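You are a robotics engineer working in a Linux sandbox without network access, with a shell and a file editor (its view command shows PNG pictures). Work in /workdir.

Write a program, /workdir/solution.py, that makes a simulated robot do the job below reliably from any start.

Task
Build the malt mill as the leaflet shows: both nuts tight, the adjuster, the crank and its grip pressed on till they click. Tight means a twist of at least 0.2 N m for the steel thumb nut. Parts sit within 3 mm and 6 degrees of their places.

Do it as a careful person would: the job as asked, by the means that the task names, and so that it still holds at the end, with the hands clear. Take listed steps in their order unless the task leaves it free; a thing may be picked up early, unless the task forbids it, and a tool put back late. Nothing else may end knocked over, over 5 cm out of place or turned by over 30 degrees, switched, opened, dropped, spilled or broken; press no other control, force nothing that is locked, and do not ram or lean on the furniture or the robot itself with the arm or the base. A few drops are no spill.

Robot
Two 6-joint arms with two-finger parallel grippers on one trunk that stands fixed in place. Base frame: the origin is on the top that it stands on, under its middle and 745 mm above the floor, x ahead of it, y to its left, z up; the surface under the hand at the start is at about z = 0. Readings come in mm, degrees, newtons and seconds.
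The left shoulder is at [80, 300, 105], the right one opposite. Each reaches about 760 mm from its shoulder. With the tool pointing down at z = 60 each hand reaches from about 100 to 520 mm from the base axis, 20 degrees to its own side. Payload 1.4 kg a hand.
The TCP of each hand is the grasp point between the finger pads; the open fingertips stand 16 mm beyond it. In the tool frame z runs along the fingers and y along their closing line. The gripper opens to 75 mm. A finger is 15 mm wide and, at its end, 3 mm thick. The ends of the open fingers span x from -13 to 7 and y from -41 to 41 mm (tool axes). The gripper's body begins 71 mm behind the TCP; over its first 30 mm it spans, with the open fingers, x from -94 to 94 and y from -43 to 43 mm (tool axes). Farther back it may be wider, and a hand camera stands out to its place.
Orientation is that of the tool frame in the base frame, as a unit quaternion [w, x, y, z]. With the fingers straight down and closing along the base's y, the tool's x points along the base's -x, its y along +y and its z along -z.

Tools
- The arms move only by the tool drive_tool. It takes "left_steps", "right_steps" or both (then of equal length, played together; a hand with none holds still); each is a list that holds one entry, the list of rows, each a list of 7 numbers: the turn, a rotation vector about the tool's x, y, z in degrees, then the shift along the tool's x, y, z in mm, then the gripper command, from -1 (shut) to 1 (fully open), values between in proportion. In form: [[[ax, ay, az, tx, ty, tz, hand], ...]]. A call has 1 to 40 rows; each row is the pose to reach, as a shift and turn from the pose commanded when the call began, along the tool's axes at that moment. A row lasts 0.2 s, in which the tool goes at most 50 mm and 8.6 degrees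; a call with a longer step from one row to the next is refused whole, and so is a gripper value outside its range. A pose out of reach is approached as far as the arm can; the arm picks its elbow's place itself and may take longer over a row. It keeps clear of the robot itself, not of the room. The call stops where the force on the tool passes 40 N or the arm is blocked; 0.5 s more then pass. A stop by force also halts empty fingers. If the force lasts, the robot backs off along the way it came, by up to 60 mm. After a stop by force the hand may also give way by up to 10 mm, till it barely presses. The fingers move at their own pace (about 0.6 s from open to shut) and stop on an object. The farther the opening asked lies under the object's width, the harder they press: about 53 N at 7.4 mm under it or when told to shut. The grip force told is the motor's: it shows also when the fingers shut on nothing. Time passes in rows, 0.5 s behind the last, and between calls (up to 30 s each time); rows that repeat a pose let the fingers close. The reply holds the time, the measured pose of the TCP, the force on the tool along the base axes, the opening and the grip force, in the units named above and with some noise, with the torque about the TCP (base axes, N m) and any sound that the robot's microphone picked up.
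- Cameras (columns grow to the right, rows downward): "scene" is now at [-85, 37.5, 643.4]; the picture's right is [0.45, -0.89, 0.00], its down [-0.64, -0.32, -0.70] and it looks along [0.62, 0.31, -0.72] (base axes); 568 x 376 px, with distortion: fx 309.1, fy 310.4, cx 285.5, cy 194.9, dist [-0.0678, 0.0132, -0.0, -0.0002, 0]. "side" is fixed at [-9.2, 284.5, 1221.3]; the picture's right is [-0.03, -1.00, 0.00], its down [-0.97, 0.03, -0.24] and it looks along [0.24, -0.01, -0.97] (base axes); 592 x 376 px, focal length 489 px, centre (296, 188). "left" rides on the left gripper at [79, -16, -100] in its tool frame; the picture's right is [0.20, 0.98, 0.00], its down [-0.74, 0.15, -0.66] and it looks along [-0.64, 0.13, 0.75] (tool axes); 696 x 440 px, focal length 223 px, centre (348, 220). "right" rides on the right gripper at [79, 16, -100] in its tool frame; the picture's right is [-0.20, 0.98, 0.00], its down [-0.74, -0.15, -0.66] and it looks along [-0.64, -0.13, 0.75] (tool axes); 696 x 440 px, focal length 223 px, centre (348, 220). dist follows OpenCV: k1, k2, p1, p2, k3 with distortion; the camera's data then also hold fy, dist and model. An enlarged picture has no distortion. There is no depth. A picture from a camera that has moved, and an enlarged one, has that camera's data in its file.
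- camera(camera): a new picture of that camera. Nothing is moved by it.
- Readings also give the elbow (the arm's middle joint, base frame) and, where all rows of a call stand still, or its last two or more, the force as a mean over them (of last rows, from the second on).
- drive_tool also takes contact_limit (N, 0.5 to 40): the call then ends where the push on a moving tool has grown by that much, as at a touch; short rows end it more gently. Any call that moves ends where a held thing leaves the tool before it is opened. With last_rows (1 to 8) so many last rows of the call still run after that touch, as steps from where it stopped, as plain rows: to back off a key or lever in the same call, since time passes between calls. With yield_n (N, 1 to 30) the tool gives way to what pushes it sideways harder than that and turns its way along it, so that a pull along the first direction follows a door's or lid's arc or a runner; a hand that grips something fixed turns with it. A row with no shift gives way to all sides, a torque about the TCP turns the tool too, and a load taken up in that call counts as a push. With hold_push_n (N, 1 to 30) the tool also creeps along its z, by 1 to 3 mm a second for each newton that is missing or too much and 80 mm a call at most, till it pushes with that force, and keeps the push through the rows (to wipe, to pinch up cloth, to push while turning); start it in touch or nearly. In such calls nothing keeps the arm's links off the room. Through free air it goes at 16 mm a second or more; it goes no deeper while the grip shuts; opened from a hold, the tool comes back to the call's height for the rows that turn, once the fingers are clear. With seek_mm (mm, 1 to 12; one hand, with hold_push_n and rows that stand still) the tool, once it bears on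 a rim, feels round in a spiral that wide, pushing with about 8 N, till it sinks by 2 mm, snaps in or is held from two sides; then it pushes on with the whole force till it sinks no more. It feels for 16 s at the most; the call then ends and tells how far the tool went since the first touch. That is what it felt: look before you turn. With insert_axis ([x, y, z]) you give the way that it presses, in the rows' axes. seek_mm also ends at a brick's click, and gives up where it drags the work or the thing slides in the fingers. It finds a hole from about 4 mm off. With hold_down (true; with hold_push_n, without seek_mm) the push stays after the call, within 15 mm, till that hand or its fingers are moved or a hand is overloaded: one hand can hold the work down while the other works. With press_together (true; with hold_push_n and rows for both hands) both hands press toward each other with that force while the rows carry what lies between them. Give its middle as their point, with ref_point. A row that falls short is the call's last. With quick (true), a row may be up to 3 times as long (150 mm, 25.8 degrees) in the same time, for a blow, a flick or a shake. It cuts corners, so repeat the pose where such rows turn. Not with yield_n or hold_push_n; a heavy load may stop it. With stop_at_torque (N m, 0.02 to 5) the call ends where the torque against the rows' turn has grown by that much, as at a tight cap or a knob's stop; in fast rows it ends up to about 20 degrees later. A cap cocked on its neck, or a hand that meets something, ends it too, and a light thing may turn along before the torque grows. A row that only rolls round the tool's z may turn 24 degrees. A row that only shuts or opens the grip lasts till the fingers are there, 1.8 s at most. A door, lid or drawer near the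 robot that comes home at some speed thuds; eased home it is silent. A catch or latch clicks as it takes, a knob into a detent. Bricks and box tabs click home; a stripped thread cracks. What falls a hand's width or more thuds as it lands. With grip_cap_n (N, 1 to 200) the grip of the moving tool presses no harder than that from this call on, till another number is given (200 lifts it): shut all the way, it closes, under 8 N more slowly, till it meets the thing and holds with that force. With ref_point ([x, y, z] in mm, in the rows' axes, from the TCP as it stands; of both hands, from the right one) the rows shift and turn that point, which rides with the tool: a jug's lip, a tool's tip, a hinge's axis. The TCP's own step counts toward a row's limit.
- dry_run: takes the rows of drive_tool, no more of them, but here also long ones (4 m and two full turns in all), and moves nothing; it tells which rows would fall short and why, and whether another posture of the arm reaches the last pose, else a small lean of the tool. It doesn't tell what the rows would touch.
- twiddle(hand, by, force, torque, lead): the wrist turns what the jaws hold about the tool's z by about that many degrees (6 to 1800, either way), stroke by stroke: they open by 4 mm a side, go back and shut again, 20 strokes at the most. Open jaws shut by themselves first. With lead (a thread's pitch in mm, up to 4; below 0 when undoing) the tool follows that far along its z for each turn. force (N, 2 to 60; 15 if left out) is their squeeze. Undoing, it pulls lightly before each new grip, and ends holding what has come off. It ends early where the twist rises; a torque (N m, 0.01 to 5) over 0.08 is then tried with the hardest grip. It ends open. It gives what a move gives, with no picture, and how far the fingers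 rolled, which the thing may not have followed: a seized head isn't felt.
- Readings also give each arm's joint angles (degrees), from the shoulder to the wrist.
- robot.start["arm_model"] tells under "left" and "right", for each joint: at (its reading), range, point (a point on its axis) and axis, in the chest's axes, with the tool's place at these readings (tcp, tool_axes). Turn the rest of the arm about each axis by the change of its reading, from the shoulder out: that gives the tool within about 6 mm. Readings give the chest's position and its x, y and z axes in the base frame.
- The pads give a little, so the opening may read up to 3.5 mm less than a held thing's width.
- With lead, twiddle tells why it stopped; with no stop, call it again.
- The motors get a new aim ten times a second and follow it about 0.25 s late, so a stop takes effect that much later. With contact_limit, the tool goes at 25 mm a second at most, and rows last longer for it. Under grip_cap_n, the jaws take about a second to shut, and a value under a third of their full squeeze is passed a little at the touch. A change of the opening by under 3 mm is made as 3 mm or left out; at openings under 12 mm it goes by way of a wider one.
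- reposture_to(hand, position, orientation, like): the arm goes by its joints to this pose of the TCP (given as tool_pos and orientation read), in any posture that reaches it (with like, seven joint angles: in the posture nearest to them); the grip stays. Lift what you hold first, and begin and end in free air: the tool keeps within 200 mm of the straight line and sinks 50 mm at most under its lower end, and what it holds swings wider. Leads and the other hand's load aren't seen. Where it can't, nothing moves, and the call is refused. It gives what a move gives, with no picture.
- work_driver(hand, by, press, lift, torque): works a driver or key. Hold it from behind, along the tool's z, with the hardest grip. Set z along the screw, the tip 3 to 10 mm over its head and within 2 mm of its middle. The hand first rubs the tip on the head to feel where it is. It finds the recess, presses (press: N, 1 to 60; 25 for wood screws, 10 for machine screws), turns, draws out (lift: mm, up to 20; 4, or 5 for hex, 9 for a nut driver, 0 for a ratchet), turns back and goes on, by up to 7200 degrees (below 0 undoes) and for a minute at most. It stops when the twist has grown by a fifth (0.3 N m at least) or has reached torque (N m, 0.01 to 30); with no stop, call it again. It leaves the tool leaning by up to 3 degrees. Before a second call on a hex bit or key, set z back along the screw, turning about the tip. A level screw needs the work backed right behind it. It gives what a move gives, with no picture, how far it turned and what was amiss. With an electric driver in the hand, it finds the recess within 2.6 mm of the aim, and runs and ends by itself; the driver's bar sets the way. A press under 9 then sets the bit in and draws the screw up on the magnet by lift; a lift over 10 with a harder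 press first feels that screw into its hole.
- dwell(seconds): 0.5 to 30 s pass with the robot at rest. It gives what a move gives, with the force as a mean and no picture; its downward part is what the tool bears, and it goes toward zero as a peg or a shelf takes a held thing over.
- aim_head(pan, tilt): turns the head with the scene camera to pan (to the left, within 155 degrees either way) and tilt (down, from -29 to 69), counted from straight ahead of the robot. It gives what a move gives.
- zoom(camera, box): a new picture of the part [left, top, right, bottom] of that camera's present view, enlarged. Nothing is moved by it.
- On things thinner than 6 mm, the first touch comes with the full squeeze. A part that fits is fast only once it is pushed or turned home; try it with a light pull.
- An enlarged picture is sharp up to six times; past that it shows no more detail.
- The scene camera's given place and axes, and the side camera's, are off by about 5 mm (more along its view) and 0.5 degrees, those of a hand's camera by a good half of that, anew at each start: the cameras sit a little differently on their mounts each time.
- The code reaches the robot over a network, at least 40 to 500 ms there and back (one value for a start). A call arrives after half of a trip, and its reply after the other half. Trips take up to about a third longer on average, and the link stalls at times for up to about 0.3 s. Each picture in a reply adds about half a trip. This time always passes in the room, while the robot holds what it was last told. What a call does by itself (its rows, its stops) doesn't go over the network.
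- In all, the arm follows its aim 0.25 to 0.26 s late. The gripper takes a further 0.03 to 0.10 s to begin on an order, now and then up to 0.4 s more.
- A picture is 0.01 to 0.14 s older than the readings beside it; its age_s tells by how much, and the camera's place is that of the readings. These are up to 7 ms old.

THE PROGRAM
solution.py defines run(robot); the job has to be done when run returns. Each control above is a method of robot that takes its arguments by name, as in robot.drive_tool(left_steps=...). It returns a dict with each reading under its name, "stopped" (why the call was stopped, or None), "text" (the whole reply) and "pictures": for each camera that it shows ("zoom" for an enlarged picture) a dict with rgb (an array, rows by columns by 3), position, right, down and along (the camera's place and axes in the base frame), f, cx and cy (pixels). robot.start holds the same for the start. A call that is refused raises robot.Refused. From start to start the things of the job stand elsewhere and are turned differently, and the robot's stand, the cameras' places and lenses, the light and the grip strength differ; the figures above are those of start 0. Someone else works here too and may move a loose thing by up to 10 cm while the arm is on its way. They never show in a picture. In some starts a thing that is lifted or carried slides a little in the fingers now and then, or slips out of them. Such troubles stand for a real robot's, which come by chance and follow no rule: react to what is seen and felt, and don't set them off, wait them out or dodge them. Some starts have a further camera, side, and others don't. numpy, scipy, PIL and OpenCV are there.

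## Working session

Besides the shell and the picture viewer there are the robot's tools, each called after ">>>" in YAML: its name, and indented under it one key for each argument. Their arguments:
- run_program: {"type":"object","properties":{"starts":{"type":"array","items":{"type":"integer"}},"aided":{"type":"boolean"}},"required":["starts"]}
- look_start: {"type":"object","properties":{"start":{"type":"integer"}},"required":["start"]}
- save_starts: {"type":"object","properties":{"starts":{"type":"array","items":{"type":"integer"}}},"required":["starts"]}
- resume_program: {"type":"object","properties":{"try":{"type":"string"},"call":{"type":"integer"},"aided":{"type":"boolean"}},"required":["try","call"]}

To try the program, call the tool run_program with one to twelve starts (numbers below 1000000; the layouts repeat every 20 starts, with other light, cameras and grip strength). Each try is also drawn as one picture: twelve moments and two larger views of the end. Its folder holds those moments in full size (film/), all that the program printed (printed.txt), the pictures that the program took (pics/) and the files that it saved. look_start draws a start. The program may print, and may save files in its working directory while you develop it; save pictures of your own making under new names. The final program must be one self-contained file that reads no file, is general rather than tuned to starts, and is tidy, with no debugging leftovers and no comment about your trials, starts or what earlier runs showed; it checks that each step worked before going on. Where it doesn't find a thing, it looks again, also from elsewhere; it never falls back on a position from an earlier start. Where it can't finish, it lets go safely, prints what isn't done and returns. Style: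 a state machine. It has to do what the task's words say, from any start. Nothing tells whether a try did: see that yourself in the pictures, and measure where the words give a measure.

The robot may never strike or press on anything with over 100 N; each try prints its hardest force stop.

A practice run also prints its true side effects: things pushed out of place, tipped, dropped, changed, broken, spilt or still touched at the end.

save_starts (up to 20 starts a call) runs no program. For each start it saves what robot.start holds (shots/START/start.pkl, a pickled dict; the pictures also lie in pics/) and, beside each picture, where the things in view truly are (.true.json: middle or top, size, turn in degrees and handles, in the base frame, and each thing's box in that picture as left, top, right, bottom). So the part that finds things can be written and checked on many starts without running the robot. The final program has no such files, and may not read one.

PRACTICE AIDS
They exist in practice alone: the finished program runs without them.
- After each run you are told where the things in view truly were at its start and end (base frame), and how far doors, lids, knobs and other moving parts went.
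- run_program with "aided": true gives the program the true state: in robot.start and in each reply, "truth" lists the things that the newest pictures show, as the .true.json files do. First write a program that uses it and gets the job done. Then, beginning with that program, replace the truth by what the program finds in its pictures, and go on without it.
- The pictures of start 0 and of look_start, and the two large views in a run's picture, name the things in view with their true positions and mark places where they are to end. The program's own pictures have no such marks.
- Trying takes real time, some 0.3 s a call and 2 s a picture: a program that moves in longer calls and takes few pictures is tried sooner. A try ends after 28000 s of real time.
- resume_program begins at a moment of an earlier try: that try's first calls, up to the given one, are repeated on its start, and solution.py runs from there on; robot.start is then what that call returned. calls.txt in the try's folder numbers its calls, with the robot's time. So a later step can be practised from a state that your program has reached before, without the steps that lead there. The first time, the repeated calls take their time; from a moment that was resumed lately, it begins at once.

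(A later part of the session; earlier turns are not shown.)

```bash
cd /workdir && cat src/j_find.py src/k_plan.py
```

```text
# ---------------------------------------------------------------- calibrating on the mill's base

def level(place):
    """The pose of the base that stands on the mat at x, y and a heading."""
    return shift([*place[:2], MAT_TOP + MILL_FLOOR]) @ turn(2, place[2])


def laid_flat(view, image, corner, cell, counts):
    """A view's image laid onto the level plane of the corner, with its columns along x and its rows along y."""
    lens = np.array([[view.focal, 0, view.centre[0]], [0, view.focal, view.centre[1]], [0, 0, 1]])
    to_pixels = lens @ view.camera[:3, :3].T @ np.c_[[cell, 0, 0], [0, cell, 0], corner - view.camera[:3, 3]]
    return cv2.warpPerspective(image, to_pixels, tuple(map(int, counts)), borderValue=[np.nan] * 3,
                               flags=cv2.INTER_LINEAR | cv2.WARP_INVERSE_MAP)


def spot_base(view, middle):
    """The pose of the base, found from its red plate, or None."""
    corner = np.r_[middle[:2] - 300, MAT_TOP + MILL_FLOOR]
    red, green, blue = np.moveaxis(np.nan_to_num(laid_flat(view, view.smooth, corner, 2, (300, 300))), -1, 0)
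    mask = (red > 1.12 * green + 8) & (green - blue < 0.45 * (red - green))
    mask = cv2.morphologyEx(mask.astype(np.uint8), cv2.MORPH_OPEN, np.ones((3, 3)))
    fits = []
    for contour in cv2.findContours(mask, cv2.RETR_EXTERNAL, cv2.CHAIN_APPROX_NONE)[0]:
        centre, sides, angle = cv2.minAreaRect(contour)
        if 50 < max(sides) < 110 and 18 < min(sides) < 45:
            angle = (angle + 90 * (sides[1] > sides[0])) % 180
            guess = level([*corner[:2] + 2 * np.array(centre), angle])
            fits.append(sight_base(view, guess, 18))
    best = max(fits, key=lambda fit: fit.support, default=None)
    return best.frame if best and best.support > 0.45 else None


def sight_base(view, guess, reach):
    """Fits the base to one picture, in which it may lie off the guess by the reach."""
    frame = best_of(BASE.shape, displaced(guess, reach, 3, (-4, -2, 0, 2, 4)), [view], 3)[0]
    frame = refine(BASE.shape, frame, [view], [2, 2, 4, 15, 15, 15], (5, 3.5, 2)).frame
    frame = best_of(BASE.shape, tipped(frame, 7, 0.7), [view], 1.5)[0]
    return refine(BASE.shape, frame, [view], [4, 4, 4, 15, 15, 15], (2, 1.2, 0.8, 0.5, 0.3))


def calibrate(sightings):
    """The calibration and the pose of the base that best explain the sightings: (stance, base as the camera saw it)."""
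    stances, seen = zip(*sightings)
    stance = Stance(np.array([s.joints for s in stances]), np.array([s.torques for s in stances]))
    count = len(Calibration.SPREAD)

    def bases(calibration):
        return calibration.tool(calibration.joints(stance)) @ calibration.mount @ np.array(seen)

    def misses(unknowns):
        found, base = bases(Calibration.from_deviations(unknowns[:count])), level(unknowns[count:])
        turns = Rotation.from_matrix(found[:, :3, :3] @ base[:3, :3].T).as_rotvec(degrees=True)
        errors = np.c_[turns / 0.1, (found[:, :3, 3] - base[:3, 3]) / 0.4].ravel()
        return np.r_[unknowns[:count], errors / (1 + (errors / 3) ** 2) ** 0.25]

    first = bases(Calibration())[0]
    unknowns = least_squares(misses, np.r_[np.zeros(count), first[:2, 3], heading(first[:3, 0])], method="lm").x
    return Calibration.from_deviations(unknowns[:count]), level(unknowns[count:])


# ---------------------------------------------------------------- finding the loose parts

CELL = 2.0


@dataclass
class Find:
    thing: Thing
    score: float  # above 0.5 for a true part, and seldom else


class Sweep:
    """The edges that several views show together on level planes over an area, apart from those of some things."""

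    def __init__(self, views, low, high, ignored):
        self.views, self.low, self.spectra = views, np.array(low[:2]), {}
        self.counts = np.array([fft.next_fast_len(int(span / CELL)) for span in np.subtract(high, low)[:2]])
        self.images = []
        for view in views:
            shown = view.behind(ignored).shows(view.table_points(4), 0).reshape(-1, len(np.arange(2, view.size[0], 4)))
            shown = cv2.resize(shown.astype(np.float32), tuple(map(int, view.size))) > 0.9
            self.images.append(np.where(shown[..., None], view.smooth, np.nan))

    def spectrum(self, height):
        if height not in self.spectra:
            edges, weights = np.zeros(self.counts[::-1], np.complex64), np.full(self.counts[::-1], 0.01)
            for view, image in zip(self.views, self.images):
                nadir, above = (view.camera[:2, 3] - self.low) / CELL, (view.camera[2, 3] - height) / CELL
                first, last = [np.clip(nadir + side * above, 0, self.counts).astype(int) for side in (-1, 1)]
                if np.all(last - first > 4):
                    flat = laid_flat(view, image, np.r_[self.low + (first - 0.25) * CELL, height], CELL / 2,
                                     2 * (last - first))
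                    seen = edge_field(cv2.resize(flat, None, fx=0.5, fy=0.5), 2 + view.grain)
                    window = np.s_[first[1]:last[1], first[0]:last[0]]
                    rows, columns = np.ogrid[window]
                    slant = ((columns - nadir[0]) ** 2 + (rows - nadir[1]) ** 2) / above ** 2
                    weight = np.isfinite(seen) / (1 + slant) ** 6
                    edges[window] += np.nan_to_num(seen) * weight
                    weights[window] += weight
            self.spectra[height] = fft.fft2((edges / weights).astype(np.complex64))
        return self.spectra[height]

    def hunches(self, kind):
        """The poses in which the part, as seen from above, fits the edges best."""
        found, floors = [], np.array([0, MAT_TOP, 2 * MAT_TOP + 2])
        for turns in kind.lies:
            points, ways, height = from_above(kind, turns)
            spectra = np.array([self.spectrum(4 * round((floor + height) / 4)) for floor in floors])
            best, best_yaw = np.zeros((2, *spectra.shape), np.float32)
            for yaw in [0] if kind.is_round and turns[1] % 180 == 0 else np.arange(0, 360, 650 / kind.shape.size):
                rotation, template = turn(2, yaw)[:2, :2], np.zeros(spectra.shape[1:], np.complex64)
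                columns, rows = np.round(points @ rotation.T / CELL).astype(int).T
                np.add.at(template, (rows, columns), -doubled(ways @ rotation.T) / (len(points) + 15))
                scores = fft.ifft2(spectra * fft.fft2(template).conj()).real
                best_yaw[scores > best] = yaw
                np.maximum(best, scores, out=best)
            for peak in map(tuple, np.argwhere((best == ndimage.maximum_filter(best, (5, 9, 9))) & (best > 0.2))):
                place = shift([*self.low + CELL * np.array(peak[:0:-1]), floors[peak[0]]]) @ turn(2, best_yaw[peak])
                found.append(Find(Thing(kind, place @ kind.resting(turns)), best[peak]))
        return [find.thing for find in sorted(found, key=lambda find: -find.score)]


def from_above(kind, turns):
    """The edges that show a resting part from above, as points and directions, and their usual height."""
    frame = kind.resting(turns)
    eye = apply(inverse(frame), 320 * UP)
    points, ways = kind.shape.edges(eye, 1.5)
    clear = ~kind.shape.hides(points, eye, -0.05)
    points, ways = apply(frame, points[clear]), ways[clear] @ frame[:3, :3].T
    height = np.median(points[:, 2])
    plain = (np.abs(points[:, 2] - height) < 20) & (np.abs(ways[:, 2]) < 0.8)
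    return points[plain, :2], unit(ways[plain, :2]), height


def views_of(thing, views, others, count=4):
    """The views that show most of the thing, and largest."""
    middle, points = thing.middle(), thing.skin()[::7]
    views = [view for view in views if np.all(np.abs(view.project(middle) / view.size - 0.5) < 0.5)]
    worth = np.array([view.shows(points).mean() ** 4 / view.mm_per_pixel(middle) for view in views])
    best = np.argsort(-worth)[:count]
    return [views[index].among(others, thing) for index in best if worth[index] > 0.2 * worth.max()]


def off_colour(thing, views):
    """How unlike its kind the thing is coloured in the views; up to 2 is usual."""
    starts, colours = zip(*thing.kind.colours)
    samples, misses = [view.colours(thing) for view in views], []
    for index, colour in enumerate(colours):
        patches = [seen[np.digitize(heights, starts[1:]) == index] for heights, seen in samples]
        medians = [np.median(seen, 0) for seen in patches if len(seen) > 3]
        if medians:
            red, green, blue = np.log(np.add(medians, 4) / np.add(colour, 4)).T
            misses.append(length(np.median([(red - green) / 0.08, (blue - green) / 0.11, green / 0.35], 1)))
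    return misses[0] + 0.5 * max(misses[-1] - 2.5, 0) * (len(misses) > 1) if misses else 9.0


def home_in(thing, views, supports, tolerances=(2.0, 1.2, 0.8, 0.5)):
    """Fits a resting part that lies within some mm and degrees of its guessed pose."""
    kind, middle = thing.kind, thing.kind.shape.corners.mean(0)
    shape, frame = Shape().add(kind.shape, -middle), thing.frame @ shift(middle)
    lean = 5 if abs(frame[2, 2]) < 0.9 or not kind.is_round else 1
    frame = best_of(shape, np.concatenate([displaced(shift(height * UP) @ frame, 4.5, 1.5, (-3, 0, 3))
                                           for height in ((-4, -2, 0) if lean > 1 else (0,))]), views, 2)[0]
    if lean > 1:
        frame = best_of(shape, tipped(frame, 16, 2), views, 2)[0]
    fit = refine(shape, frame, views, [lean, lean, 5, 3, 3, 1.5], tolerances)
    thing = Thing(kind, fit.frame @ shift(-middle))
    edges = fit.support + 0.5 * best_of(shape, fit.frame[None], views, 1)[1]
    return Find(thing, edges - 0.15 * max(off_colour(thing, views) - 2, 0)
                - np.clip(0.04 * (abs(thing.gap(supports)) - 2), 0, 0.25))


def twins(thing):
    """The thing end for end, about its main body, if that makes a difference."""
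    kind, band = thing.kind, thing.kind.bands[0]
    if kind.reversible or kind is PLATE:
        return []
    middle = (0, 0, (band.low + band.high) / 2) if kind.is_round else (CRANK_ARM / 2, 0, 28)
    return [Thing(kind, thing.frame @ shift(middle) @ turn(axis, 180) @ shift(np.negative(middle)))
            for axis in ((0,) if kind.is_round else (0, 1, 2))]


def finds_of(kind, count, sweep, known):
    """Follows up the best hunches for a kind, but none that is explained already."""
    finds, taken, tries = [], [thing for thing in known if thing.kind in PARTS], 8 + 3 * count
    for hunch in sweep.hunches(kind)[:200]:
        thing = hunch.dropped(known)
        if any(other.distance(thing.middle()) < 0 for other in taken) or abs(thing.middle() - hunch.middle())[2] > 18:
            continue
        views = views_of(thing, sweep.views, known)
        if views and off_colour(thing, views) < 4.5:
            found = [home_in(thing, views, known)]
            if found[0].score > 0.3:
                found += [home_in(twin.dropped(known), views, known) for twin in twins(found[0].thing)]
            finds.append(max(found, key=lambda find: find.score))
            taken += [finds[-1].thing] * (finds[-1].score > 0.85).item()
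            if len(finds) >= tries or sum(find.score > 0.95 for find in finds) > count:
                break
    return finds


def find_parts(wanted, sweep, known):
    """The parts of the wanted kinds (a list, with repeats) that the sweep shows, apart from the known things."""
    finds, parts = [], []
    for kind in dict.fromkeys(wanted):
        finds += finds_of(kind, wanted.count(kind), sweep, known)
    for find in sorted(finds, key=lambda find: -find.score):
        thing = find.thing
        if (find.score > 0.42 and sum(part.thing.kind is thing.kind for part in parts) < wanted.count(thing.kind)
                and not any(map(thing.overlaps, known + [part.thing for part in parts]))):
            parts.append(find)
    find_parts.all = finds
    return parts


# ---------------------------------------------------------------- choosing grasps

FINGER_FACE = np.array([[1, 0, 6.5], [0, 1, 16], [-0.85, 0.53, 13.9], [0, -1, 14]])  # a x + b z <= c
PAD_POINTS = np.array([[0, 0, 13], [-0.5, 0, 10], [-1.5, 0, 6], [-3, 0, 0]])


@dataclass
class Grasp:
    frame: np.ndarray  # the tool in the part's frame
    width: float
    flaw: float


@cache
def grasps_of(kind):
    """The grasps that hold a part, each with a figure for how poorly."""
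    grasps = []
    for band in kind.bands:
        heights = np.linspace(band.low + 2, band.high - 2, int(np.sqrt(band.high - band.low)) + 2)
        height, tilt, point, side = grid(heights, np.arange(-180, 180, 10), range(len(PAD_POINTS)),
                                         [0] if kind.is_round else [0, 180])
        frames = turn(2, side) @ shift(np.outer(height, UP)) @ turn(1, 180 + tilt) @ shift(-PAD_POINTS[point])
        along = np.arange(band.low + 0.25, band.high, 0.5)
        touch = np.all(apply(inverse(frames), np.outer(along, UP))[..., ::2] @ FINGER_FACE[:, :2].T < FINGER_FACE[:, 2], -1)
        chord = touch.sum(1) / 2 + 0.1
        lever = length(apply(band.frame, np.outer(touch @ along / (2 * chord), UP)) - kind.centre)
        flaws = 25 / chord + kind.weight * lever / chord / 3 + 0.15 * np.maximum(PAD_POINTS[point, 2] - 6, 0) + band.flaw
        frames, finger = band.frame @ frames, FINGER_BALLS + [0, band.width / 2 + 0.5, 0, 0]
        balls = np.concatenate([finger, finger * [1, -1, 1, 1], HAND_BALLS + [0, 0, 0, 3], [[*CAMERA_MOUNT[:3, 3], 32]]])
        free = np.all(kind.shape.distance(apply(frames, balls[:, :3])) > balls[:, 3], 1)
        grasps += [Grasp(frames[i], band.width, flaws[i]) for i in np.flatnonzero(free & (chord > 4.5))]
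    return grasps


@dataclass
class Spot:
    """Where a part is taken or left: poses that are all as good, its way up from there, and how hard it is pressed.

    Near the top of its way the part may lean (a rotation vector), so that the wrist reaches that high.
    """
    frames: np.ndarray
    rise: float
    push: float = 0.0
    lean: np.ndarray = field(default_factory=lambda: np.zeros(3))
    stroke: float = 0.0  # how far it is turned clockwise there

    def lift(self, height):
        """The move that takes the part this far up its way."""
        origin = self.frames[0, :3, 3]
        share = np.clip(1 - (self.rise - height) / 28, 0, 1)
        return from_twist(np.r_[share * self.lean, origin + height * UP]) @ shift(-origin)


def alike(thing, step=12):
    """The poses in which a part is the same as in its own."""
    kind, frames = thing.kind, thing.frame[None]
    if kind.reversible:
        frames = np.concatenate([frames, frames @ shift(kind.centre) @ turn(0, 180) @ shift(np.negative(kind.centre))])
    turns = spins(step if kind.is_round else 180 if kind is PLATE else 360)
    return (frames[:, None] @ turns).reshape(-1, 4, 4)


def backing_way(tools):
    """The way in which open fingers leave a part: between upwards and backwards, but not sideways."""
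    across = tools[..., :3, 1]
    return unit(unit(UP - across * across[..., 2:]) - tools[..., :3, 2])


def strain(calibration, tools, push=0.0):
    """The posture for each pose of the tool, and how awkward it is; infinite where the joints do not get there."""
    joints = calibration.solve(tools)
    room = joint_room(joints - calibration.errors[0])
    if push:
        room[room > 0] = np.minimum(room[room > 0], joint_room(calibration.command(joints[room > 0], Load(push * UP))))
    return joints, np.where(room > 2, 12 / np.maximum(room, 2), np.inf)


def hardships(room, spot, grasps, others, slack):
    """For each grasp, how hard it is at its best on the spot, and the part's pose for that."""
    tools = spot.frames[None] @ np.array([grasp.frame for grasp in grasps])[:, None]
    stages = [tools, shift(25 * backing_way(tools)) @ tools]
    stages += [spot.lift(height) @ tools for height in np.arange(spot.rise, 10, -20)]
    if spot.stroke:
        axis = shift(spot.frames[0, :3, 3])
        stages += [axis @ turn(2, -share * spot.stroke) @ inverse(axis) @ stage
                   for share in (0.5, 1) for stage in (tools, stages[2])]
    postures, costs = zip(*[strain(room.calibration, stage, spot.push * (stage is tools)) for stage in stages])
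    costs, widths = np.max(costs, 0), np.array([grasp.width for grasp in grasps])
    costs[apply(tools, HAND_BALLS[::4, :3])[..., 2].min(-1) < 12] = np.inf
    worst = np.zeros(costs.shape)
    for joints in postures:
        for width in set(widths):
            rows, columns = np.nonzero(np.isfinite(costs + worst) & (widths == width)[:, None])
            for first in range(0, len(rows), 500):
                some = rows[first:first + 500], columns[first:first + 500]
                gaps = room.gaps(joints[some], width + 2 * slack, things=others).min(1)
                worst[some] = np.maximum(worst[some], np.where(gaps > 0.8, 10 / (np.abs(gaps) + 1), np.inf))
    costs += worst + (spot.push > 15) * 0.3 * length(np.array([grasp.frame[:2, 3] for grasp in grasps]))[:, None]
    return costs.min(1), spot.frames[costs.argmin(1)]


@dataclass
class Plan:
    """How a part is moved: the grasp, how far the fingers stand off it when open, and its poses before and after."""
    cost: float
    grasp: Grasp
    slack: float
    source: np.ndarray
    target: np.ndarray
    spot: Spot


def free_place(room, bench, part):
    """The place on the mat with most room around it, well within the arm's reach."""
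    x, y = grid(np.arange(-100, 81, 20), np.arange(-300, 301, 20))
    places = apply(bench.frame, np.c_[x, y, np.full(len(x), MAT_TOP)])
    spaces = [thing.distance(places + 5 * UP) for thing in room.things if thing not in (part, bench)]
    spaces += [length(places - apply(bench.frame, fixture)) - 30 for fixture in (*STANDS, CRANK_REST, (100, 0, MAT_TOP))]
    worth = np.minimum(np.min(spaces, 0), 130) - 0.3 * np.abs(length((places - ARM_FOOT)[:, :2]) - 330)
    return places[worth.argmax()]


def plan_move(room, bench, part, goal):
    """The first move on a part's easiest way to its goal, which may lead over the mat to grasp it anew."""
    kind, others, place = part.kind, [thing for thing in room.things if thing is not part], free_place(room, bench, part)
    grasps, plans = grasps_of(kind), []
    flaws = np.array([grasp.flaw for grasp in grasps])
    spots = [Spot(alike(part), 25), goal] + [
        Spot(alike(Thing(kind, shift(place + UP) @ turn(2, yaw) @ kind.resting(turns)), 90), 25)
        for turns in kind.stages for yaw in range(0, 360, 30)]
    for slack in (5, 2.5):
        table = []
        for count in (2, len(spots)):
            table += [hardships(room, spot, grasps, others, slack) for spot in spots[len(table):count]]
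            costs = np.array([cost for cost, _ in table])
            moves = costs[:, None] + costs[None] + flaws + 10 / slack
            totals, before = dijkstra(moves.min(-1) + 5 + 2 * kind.weight, indices=1, return_predecessors=True)
            if np.isfinite(totals[0]):
                best, after = moves[0, before[0]].argmin(), before[0]
                plans.append(Plan(totals[0], grasps[best], slack, table[0][1][best], table[after][1][best], spots[after]))
                if totals[0] - 2 * kind.weight < (25 if count == 2 else 55):
                    return plans[-1]
    if not plans:
        raise Trouble(f"no grasp for the {kind.name}")
    return min(plans, key=lambda plan: plan.cost)


def goal_of(step, base):
    """The spot where the hand leaves the part of a step."""
    seat = Thing(step.kind, base.frame @ shift(np.add(step.seat, step.drop * UP)))
    outward = unit((seat.middle() - ARM_FOOT) * [1, 1, 0])
    return Spot(alike(seat), step.entry - step.drop + 5, step.push, step.lean * np.cross(outward, UP),
                110 * (step.kind is NUT))
```

```bash
cd /workdir && cat src/l_hand.py src/m_builder.py
```

```text
# ---------------------------------------------------------------- looking closely

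def spread_along(frame, deviations):
    """The covariance of a twist whose standard deviations are given along the axes of a frame."""
    axes = np.kron(np.eye(2), frame[:3, :3])
    return axes @ np.diag(np.square(deviations, dtype=float)) @ axes.T


def refit(thing, views, spread, pivot=None):
    """The thing's pose after it is moved onto its edges in the views, about the pivot, and the support for that."""
    pivot = thing.kind.middle if pivot is None else pivot
    fit = refine(Shape().add(thing.kind.shape, -pivot), thing.frame @ shift(pivot), views, spread,
                 (1.5, 1.0, 0.6, 0.3, 0.2))
    return fit.frame @ shift(-pivot), fit.support


class Mill:
    """The base and the parts that sit on it."""

    def __init__(self, base):
        self.base, self.parts = base, []

    def whole(self):
        shape = Shape().add(BASE.shape, np.zeros(3))
        for part in self.parts:
            if part.kind.is_round or part.kind is PLATE:
                shape.add(part.kind.shape, apply(inverse(self.base.frame), part.frame[:3, 3]))
        return Thing(Kind("mill", shape), self.base.frame)

    def move_to(self, frame):
        move = level([*frame[:2, 3], heading(frame[:3, 0])]) @ inverse(self.base.frame)
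        for thing in (self.base, *self.parts):
            thing.frame = move @ thing.frame

    def locate(self, views):
        """Corrects the mill's place by views that show much of it, and returns how it lies off that in them."""
        whole = self.whole()
        whole.frame = best_of(whole.kind.shape, displaced(whole.frame, 5, 1, (-3, -1.5, 0, 1.5, 3)), views[:1], 1.5)[0]
        frame, support = refit(whole, views, [0.3, 0.3, 1, 2, 2, 1], 40 * UP)
        log("mill", support, offset_from(frame, self.base.frame), views=views, things=[Thing(whole.kind, frame)])
        if support < 0.25:
            raise Trouble("the mill is not where it was")
        self.move_to(frame)
        return frame @ inverse(self.base.frame)

    def offset(self, views):
        """How the mill lies off its place, by the little that the calibration misses in the posture of the views."""
        whole = self.whole()
        frame, support = refit(whole, views, [0.15, 0.15, 0.25, 0.7, 0.7, 0.7], 60 * UP)
        log("offset", support, offset_from(frame, self.base.frame), views=views, things=[Thing(whole.kind, frame)])
        return frame @ inverse(self.base.frame)


# ---------------------------------------------------------------- the skills of the hand

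PECKS = [(0, 0, 0)] * 3 + [*apply(spins(60), [1.3, 0, 0])[[0, 3, 1, 4, 2, 5]], (0, 0, 0), *apply(spins(36), [2.4, 0, 0])]


class Hand:
    """Takes, carries and fits parts, guided by its camera."""

    def __init__(self, arm):
        self.arm, self.room, self.grasp = arm, arm.room, None

    def carried(self):
        """The held part, where it is in the room."""
        return Thing(self.room.held.kind, self.arm.tool @ self.room.held.frame)

    def look(self, points):
        return take_view(self.arm, points)

    def look_from(self, points, distances, tilts, apart_from=()):
        """Goes to a near viewpoint, unlike those of some views, and takes a picture of the points."""
        postures, ways = viewpoints(self.room, points, distances, tilts, self.arm.width, 6000)
        if not len(postures):
            postures, ways = viewpoints(self.room, points, (150, 350), (0, 70), self.arm.width, 9000)
        if not len(postures):
            raise Trouble("no place to look from")
        costs = effort(postures, self.arm.target)
        for view in apart_from:
            costs += 12 * np.maximum(35 - angle_between(ways, view.camera[:3, 3] - points.mean(0)), 0)
        self.arm.travel(postures[costs.argmin()])
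        return self.look(points)

    def follow(self, path, fastest=10.0):
        self.arm.glide(path, np.full(len(path), FAR), fastest)

    def back_off(self):
        self.follow(self.room.way_out(self.room.calibration.tool(self.arm.target), self.arm.width))

    def come_in(self, tool, opening=None):
        """Goes to a tight pose of the tool by its best straight way in."""
        path = self.room.way_out(tool, opening or self.arm.width)
        self.arm.travel(path[-1], opening)
        self.follow(path[::-1], 6)

    def sight(self, part, expected):
        """Takes one more picture of a resting part and corrects its pose, which may have changed a little."""
        views, tilt = [self.look(part.surround(8)).among(self.room.things, part)], 2 if abs(expected[2, 2]) < 0.99 else 0.3
        frame, support = refit(Thing(part.kind, expected), views, [tilt / 2, tilt / 2, 1, 0.8, 0.8, 0.6])
        moved = best_of(part.kind.shape, displaced(expected, 7, 1, (-4, 0, 4)), views, 1)[0]
        other = refit(Thing(part.kind, moved), views, [tilt, tilt, 3, 2, 2, 0.6])
        if other[1] > support + 0.08:
            frame, support = other
        log("sight", part.kind.name, support, other[1], offset_from(frame, expected), views=views, things=[Thing(part.kind, frame)])
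        part.frame = frame
        if support < 0.22 or length(offset_from(frame, expected)[3:]) > 4.5:
            raise Trouble(f"the {part.kind.name} is not where it was")

    def close_in(self, part, plan):
        """Puts the open fingers around a part, looking at it on the way."""
        arm, room = self.arm, self.room
        part.frame, opening = plan.source, plan.grasp.width + 2 * plan.slack
        path = room.way_out(part.frame @ plan.grasp.frame, opening)
        away = room.calibration.tool(path[-1])[:3, 3] - room.calibration.tool(path[0])[:3, 3]
        arm.travel(path[-1], opening)
        for share in (0.55, 0):
            self.sight(part, plan.source)
            arm.slide(shift(share * away) @ part.frame @ plan.grasp.frame, 6)
            arm.settle()
        self.sight(part, plan.source)
        miss = apply(part.frame @ plan.grasp.frame - arm.tool, PAD_POINTS[1])
        log("miss", miss, arm.lag(), arm.width)
        if length(miss) > 3.2:
            raise Trouble(f"the fingers do not get around the {part.kind.name}")

    def take(self, part, plan):
        """Grasps a part as planned and lifts it."""
        arm, room, self.grasp = self.arm, self.room, plan.grasp
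        self.close_in(part, plan)
        held = inverse(arm.tool) @ part.frame
        arm.set_jaws(SHUT)
        log("shut", arm.width, arm.reply["left_finger_force"], arm.lag())
        self.check_hold()
        room.things.remove(part)
        room.held = Thing(part.kind, shift([0, -apply(held @ plan.grasp.frame, PAD_POINTS[1])[1], 0]) @ held)
        arm.play([arm.target] * 2, Load(-part.kind.weight * UP, apply(room.held.frame, part.kind.centre)))
        self.back_off()
        log("lifted", arm.lag(), arm.reply["left_wrist_force"])
        self.sight_held([self.look(self.carried().surround(6))])

    def is_holding(self):
        return self.grasp.width - 4.5 < self.arm.width < self.grasp.width + 2

    def check_hold(self):
        if not self.is_holding():
            raise Trouble("the fingers do not hold the part")

    def sight_held(self, views):
        """Corrects the pose of the part between the fingers, where it may have slid or turned."""
        self.check_hold()
        part, tool, pad = self.carried(), views[-1].tool, PAD_POINTS[1]
        views, pivot = [view.among(self.room.things, part) for view in views], apply(inverse(self.room.held.frame), pad)
        angle, aside, deep = grid(np.arange(-30, 31, 2.5), np.arange(-8, 9), np.arange(-6, 7, 3))
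        slips = shift(pad + np.outer(aside, (0.8, 0, 0.6)) + np.outer(deep, (-0.6, 0, 0.8))) @ turn(1, angle) @ shift(-pad)
        slipped = best_of(part.kind.shape, tool @ slips @ self.room.held.frame, views[:1], 1.2)[0]
        frame, support = refit(part, views, spread_along(tool, [1, 2, 1, 0.7, 0.7, 0.7]), pivot)
        other = refit(Thing(part.kind, slipped), views, spread_along(tool, [2, 4, 2, 2.5, 0.7, 2.5]), pivot)
        if other[1] > support + 0.04:
            frame, support = other
        log("held", support, other[1], offset_from(inverse(tool) @ frame, self.room.held.frame), self.arm.width, views=views, things=[Thing(part.kind, frame)])
        if support < 0.15:
            raise Trouble(f"the {part.kind.name} is not to be seen between the fingers")
        self.room.held.frame = inverse(tool) @ frame

    def line_up(self, mill, step):
        """Looks at the held part and at the mouth of its seat; returns how the mill and that mouth lie off."""
        mouth = apply(mill.base.frame, step.seat + step.entry * UP)
        views = [self.look(np.concatenate([around(mouth, 50), self.carried().corners()])), self.look(around(mouth, 22))]
        self.sight_held(views)
        views = [view.behind([self.carried()]) for view in views]
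        fix, sway = mill.offset(views), np.zeros(3)
        for roller in mill.parts:
            if roller.kind is step.loose_host:
                views = [view.behind(view.blockers + [part for part in mill.parts if part is not roller]) for view in views]
                frame, support = refit(Thing(roller.kind, fix @ roller.frame), views, [0.5, 0.5] + [0.05] * 4, 8 * UP)
                sway = apply(frame @ inverse(roller.frame) - fix, mouth) * [1, 1, 0]
                log("sway", support, sway, views=views[1:], things=[Thing(roller.kind, frame)])
        return fix, sway

    def insert(self, mill, step, plan):
        """Brings the held part over its seat, lines it up by sight and lowers it, trying around where it catches."""
        arm, room = self.arm, self.room
        fix, sway, trim, height = np.eye(4), np.zeros(3), np.zeros(3), step.entry + 4
        seat = inverse(mill.base.frame) @ plan.target

        def tool_at(height, aside=np.zeros(3)):
            lift = inverse(plan.target) @ plan.spot.lift(height - step.drop) @ plan.target
            aside = aside + sway * np.clip((height - 9) / 18, 0, 1)
            return shift(aside) @ fix @ mill.base.frame @ seat @ lift @ inverse(room.held.frame)

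        def go(*heights):
            """Goes through the heights and tells how far off the last the part has ended."""
            arm.play(room.calibration.solve(np.array([tool_at(height, peck - trim) for height in heights + heights[-1:]])))
            self.check_hold()
            log("go", heights[-1], peck, trim, arm.lag(room.held.frame[:3, 3]) - trim, arm.push, arm.clicks)
            return arm.lag(room.held.frame[:3, 3]) - trim

        self.come_in(tool_at(height))
        for attempt, peck in enumerate(PECKS):
            if attempt in (0, 2, 9):
                fix, sway = self.line_up(mill, step)
            for _ in range(3):
                off = go(height + 2, height + 2, height + 0.5, height - 1)
                trim[:2] += 0.7 * off[:2]
                if length(off[:2]) < 0.7:
                    break
            aim, idle, behind, floor = height - 1, arm.push, off[2], step.slack - 8
            while aim > floor and length(off[:2]) < 4 and (arm.push < idle + 3.5 or off[2] < behind + 2.5):
                below = [mouth for mouth in (step.entry, *step.catches, floor + 5) if mouth < aim + 5]
                last, aim = aim, max(aim - np.clip(aim - max(below, default=0) - 2, 5, 15), floor)
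                off = go(*np.linspace(last, aim, 5)[1:])
            if aim + off[2] < step.slack and length(off[:2]) < 5:
                return aim + off[2]
            height = step.entry + 4 if length(off[:2]) > 4 else min(aim + off[2] + 4, step.entry + 4)
            go(*np.linspace(aim, height, int((height - aim) / 4) + 3)[1:])
        raise Trouble(f"the {step.kind.name} does not go in")

    def press(self, force, point):
        """Presses down at a point of the tool and lets up again; returns how far the point went down."""
        arm, before = self.arm, self.arm.load
        arm.target = arm.joints
        arm.play([arm.target] * int(3 + force / 3), Load(force * UP, point))
        log("press", force, arm.lag(point), arm.reply["left_wrist_force"], arm.clicks)
        sunk, arm.target = -arm.lag(point)[2], arm.joints
        arm.play([arm.target] * 3, before)
        return sunk

    def release(self, opening):
        """Lets go of the held part, first only just, so that it comes to rest; backs off and returns the part."""
        arm, part = self.arm, self.carried()
        arm.target, arm.bias = arm.joints, np.zeros(6)
        arm.play([arm.target] * 8, Load(), min(self.grasp.width + 2.5, opening))
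        arm.set_jaws(opening)
        self.room.held = None
        self.room.things.append(part)
        self.back_off()
        return part

    def put_down(self, plan):
        """Sets the held part on the mat."""
        self.come_in(shift(3 * UP) @ plan.target @ inverse(self.room.held.frame))
        self.sight_held([self.look(self.carried().surround(6))])
        self.arm.slide(shift(-2 * UP) @ plan.target @ inverse(self.room.held.frame), 2)
        log("down", self.arm.lag(), self.arm.push)
        return self.release(self.grasp.width + 2 * plan.slack)


# ---------------------------------------------------------------- the job

class State(Enum):
    CALIBRATE = auto()
    SURVEY = auto()
    INSPECT = auto()
    GRASP = auto()
    PUT_DOWN = auto()
    INSERT = auto()
    SCREW = auto()
    PRESS = auto()
    CHECK = auto()
    RECOVER = auto()
    PARK = auto()
    DONE = auto()


class Builder:
    """The state machine: each state is a method that does its work and returns the next state."""

    def __init__(self, robot):
        self.robot, self.room = robot, Room()
        self.arm = Arm(robot, self.room)
        self.hand = Hand(self.arm)
        self.state, self.done = State.CALIBRATE, 0
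        self.mill = self.bench = self.part = self.plan = None

    @property
    def step(self):
        return LEAFLET[self.done]

    @property
    def loose(self):
        return [thing for thing in self.room.things if thing.kind in PARTS and thing not in self.mill.parts]

    def advance(self):
        self.state = getattr(self, self.state.name.lower())()

    def calibrate(self):
        """Finds the mill's base and learns from pictures of it where the hand truly is."""
        arm, room, hand = self.arm, self.room, self.hand
        room.things = [block((100, -250, 0), (700, 950, 170)), block((580, -450, 0), (780, 1050, 600))] + TRUNK
        arm.reset()
        arm.glide(np.linspace(arm.target, arm.target + [0, -13, -7, -2, 0, 0], 10), np.full(10, 20.0), jaws=SHUT)
        view = hand.look_from(patch(np.array([340, 310, 30.0]), 200), (380, 430), (0, 12))
        base = spot_base(view, np.array([340, 310, 30.0]))
        sightings = [(view.stance, inverse(view.camera) @ base)]
        room.calibration, base = calibrate(sightings)
        arm.target = arm.joints
        outline = np.r_[np.stack(grid((-112, 0, 112), (-68, 68), (-20,)), 1), np.stack(grid((-75, 75), (-15, 15), (128,)), 1)]
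        postures, chosen = viewpoints(room, apply(base, outline), (240, 320), (0, 45), SHUT, 8000)[0], [arm.target]
        for _ in range(11):
            chosen.append(postures[np.min([length((postures - c) * [1, 1, 1, 1, 1, 0.6]) for c in chosen], 0).argmax()])
        del chosen[0]
        while chosen:
            arm.travel(chosen.pop(effort(np.array(chosen), arm.target).argmin()))
            view = hand.look(apply(base, outline))
            fit = sight_base(view, base, 36 if len(sightings) < 5 else 9)
            if fit.support > 0.45:
                sightings.append((view.stance, inverse(view.camera) @ fit.frame))
                room.calibration, base = calibrate(sightings)
                arm.target = arm.joints
        log("cal", len(sightings), np.std([offset_from(room.calibration.tool(room.calibration.joints(s)) @ room.calibration.mount @ m, base) for s, m in sightings], 0), room.calibration.errors[0])
        self.mill, self.bench = Mill(Thing(BASE, base)), Thing(BENCH, base @ turn(2, -90) @ shift([45, 0, -MAT_TOP - MILL_FLOOR]))
        room.things = [self.mill.base, self.bench] + surroundings(self.bench.frame) + TRUNK
        return State.SURVEY

    def inspect(self):
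        """Takes a close look at a part for the present step."""
        parts = [part for part in self.loose if part.kind is self.step.kind]
        if not parts:
            return State.SURVEY
        if self.part not in parts:
            self.part = max(parts, key=lambda part: part.frame[2, 2])
        part, views, size = self.part, [], self.step.kind.shape.size
        for tilts in ((0, 25), (30, 50)):
            views.append(self.hand.look_from(part.surround(18), (120 + size / 3, 170 + size / 3), tilts, views))
        others = [thing for thing in self.room.things if thing is not part]
        views = [view.among(others, part) for view in views]
        finds = []
        for guess in [part] + twins(part):
            frame = best_of(part.kind.shape, displaced(guess.frame, 16, 2, (-8, -4, 0, 4, 8)), views, 2)[0]
            finds.append(home_in(Thing(part.kind, frame).dropped(others), views, others))
        best = max(finds, key=lambda find: find.score)
        log("inspect", part.kind.name, [find.score * 10 for find in finds], offset_from(best.thing.frame, part.frame), views=views, things=[best.thing])
        if best.score < 0.4:
            self.room.things.remove(part)
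            return State.SURVEY
        part.frame = best.thing.frame
        return State.GRASP

    def grasp(self):
        goal = goal_of(self.step, self.mill.base)
        self.plan = plan_move(self.room, self.bench, self.part, goal)
        log("PLAN", self.done, self.part.kind.name, self.plan.cost, self.plan.grasp.width, self.plan.slack, describe(self.plan.source @ self.plan.grasp.frame), describe(self.plan.target @ self.plan.grasp.frame), self.plan.spot is goal)
        self.hand.take(self.part, self.plan)
        return State.INSERT if self.plan.spot is goal else State.PUT_DOWN

    def put_down(self):
        self.part = self.hand.put_down(self.plan)
        return State.INSPECT

    def insert(self):
        height = self.hand.insert(self.mill, self.step, self.plan)
        if LOG.get("hook"): LOG["hook"](self, height)
        height -= self.hand.press(self.step.push, self.room.held.frame[:3, 3])
        log("height", height)
        self.part = self.hand.release(self.plan.grasp.width + 2 * self.plan.slack)
        return State.CHECK

    def check(self):
        """Looks from the side whether the part sits in its place."""
        part, mill = self.part, self.mill
        part.frame = mill.base.frame @ shift(self.step.seat)
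        wide = self.hand.look_from(around(part.middle(), 55), (150, 220), (45, 70))
        near = self.hand.look(part.surround(8))
        seat = mill.locate([wide.behind([part]), near.behind([part])]) @ mill.base.frame @ shift(self.step.seat)
        views = [view.among(self.room.things, part) for view in (near,)]
        frame = best_of(part.kind.shape, shift(np.outer(np.arange(-2, 21, 0.5), UP)) @ seat, views, 0.7)[0]
        frame, support = refit(Thing(part.kind, frame), views, [1, 1, 1, 0.4, 0.4, 2])
        log("check", support, offset_from(frame, seat), views=views, things=[Thing(part.kind, frame)])
        part.frame = mill.base.frame @ shift(self.step.seat)
        mill.parts.append(part)
        self.done += 1
        return State.INSPECT
```

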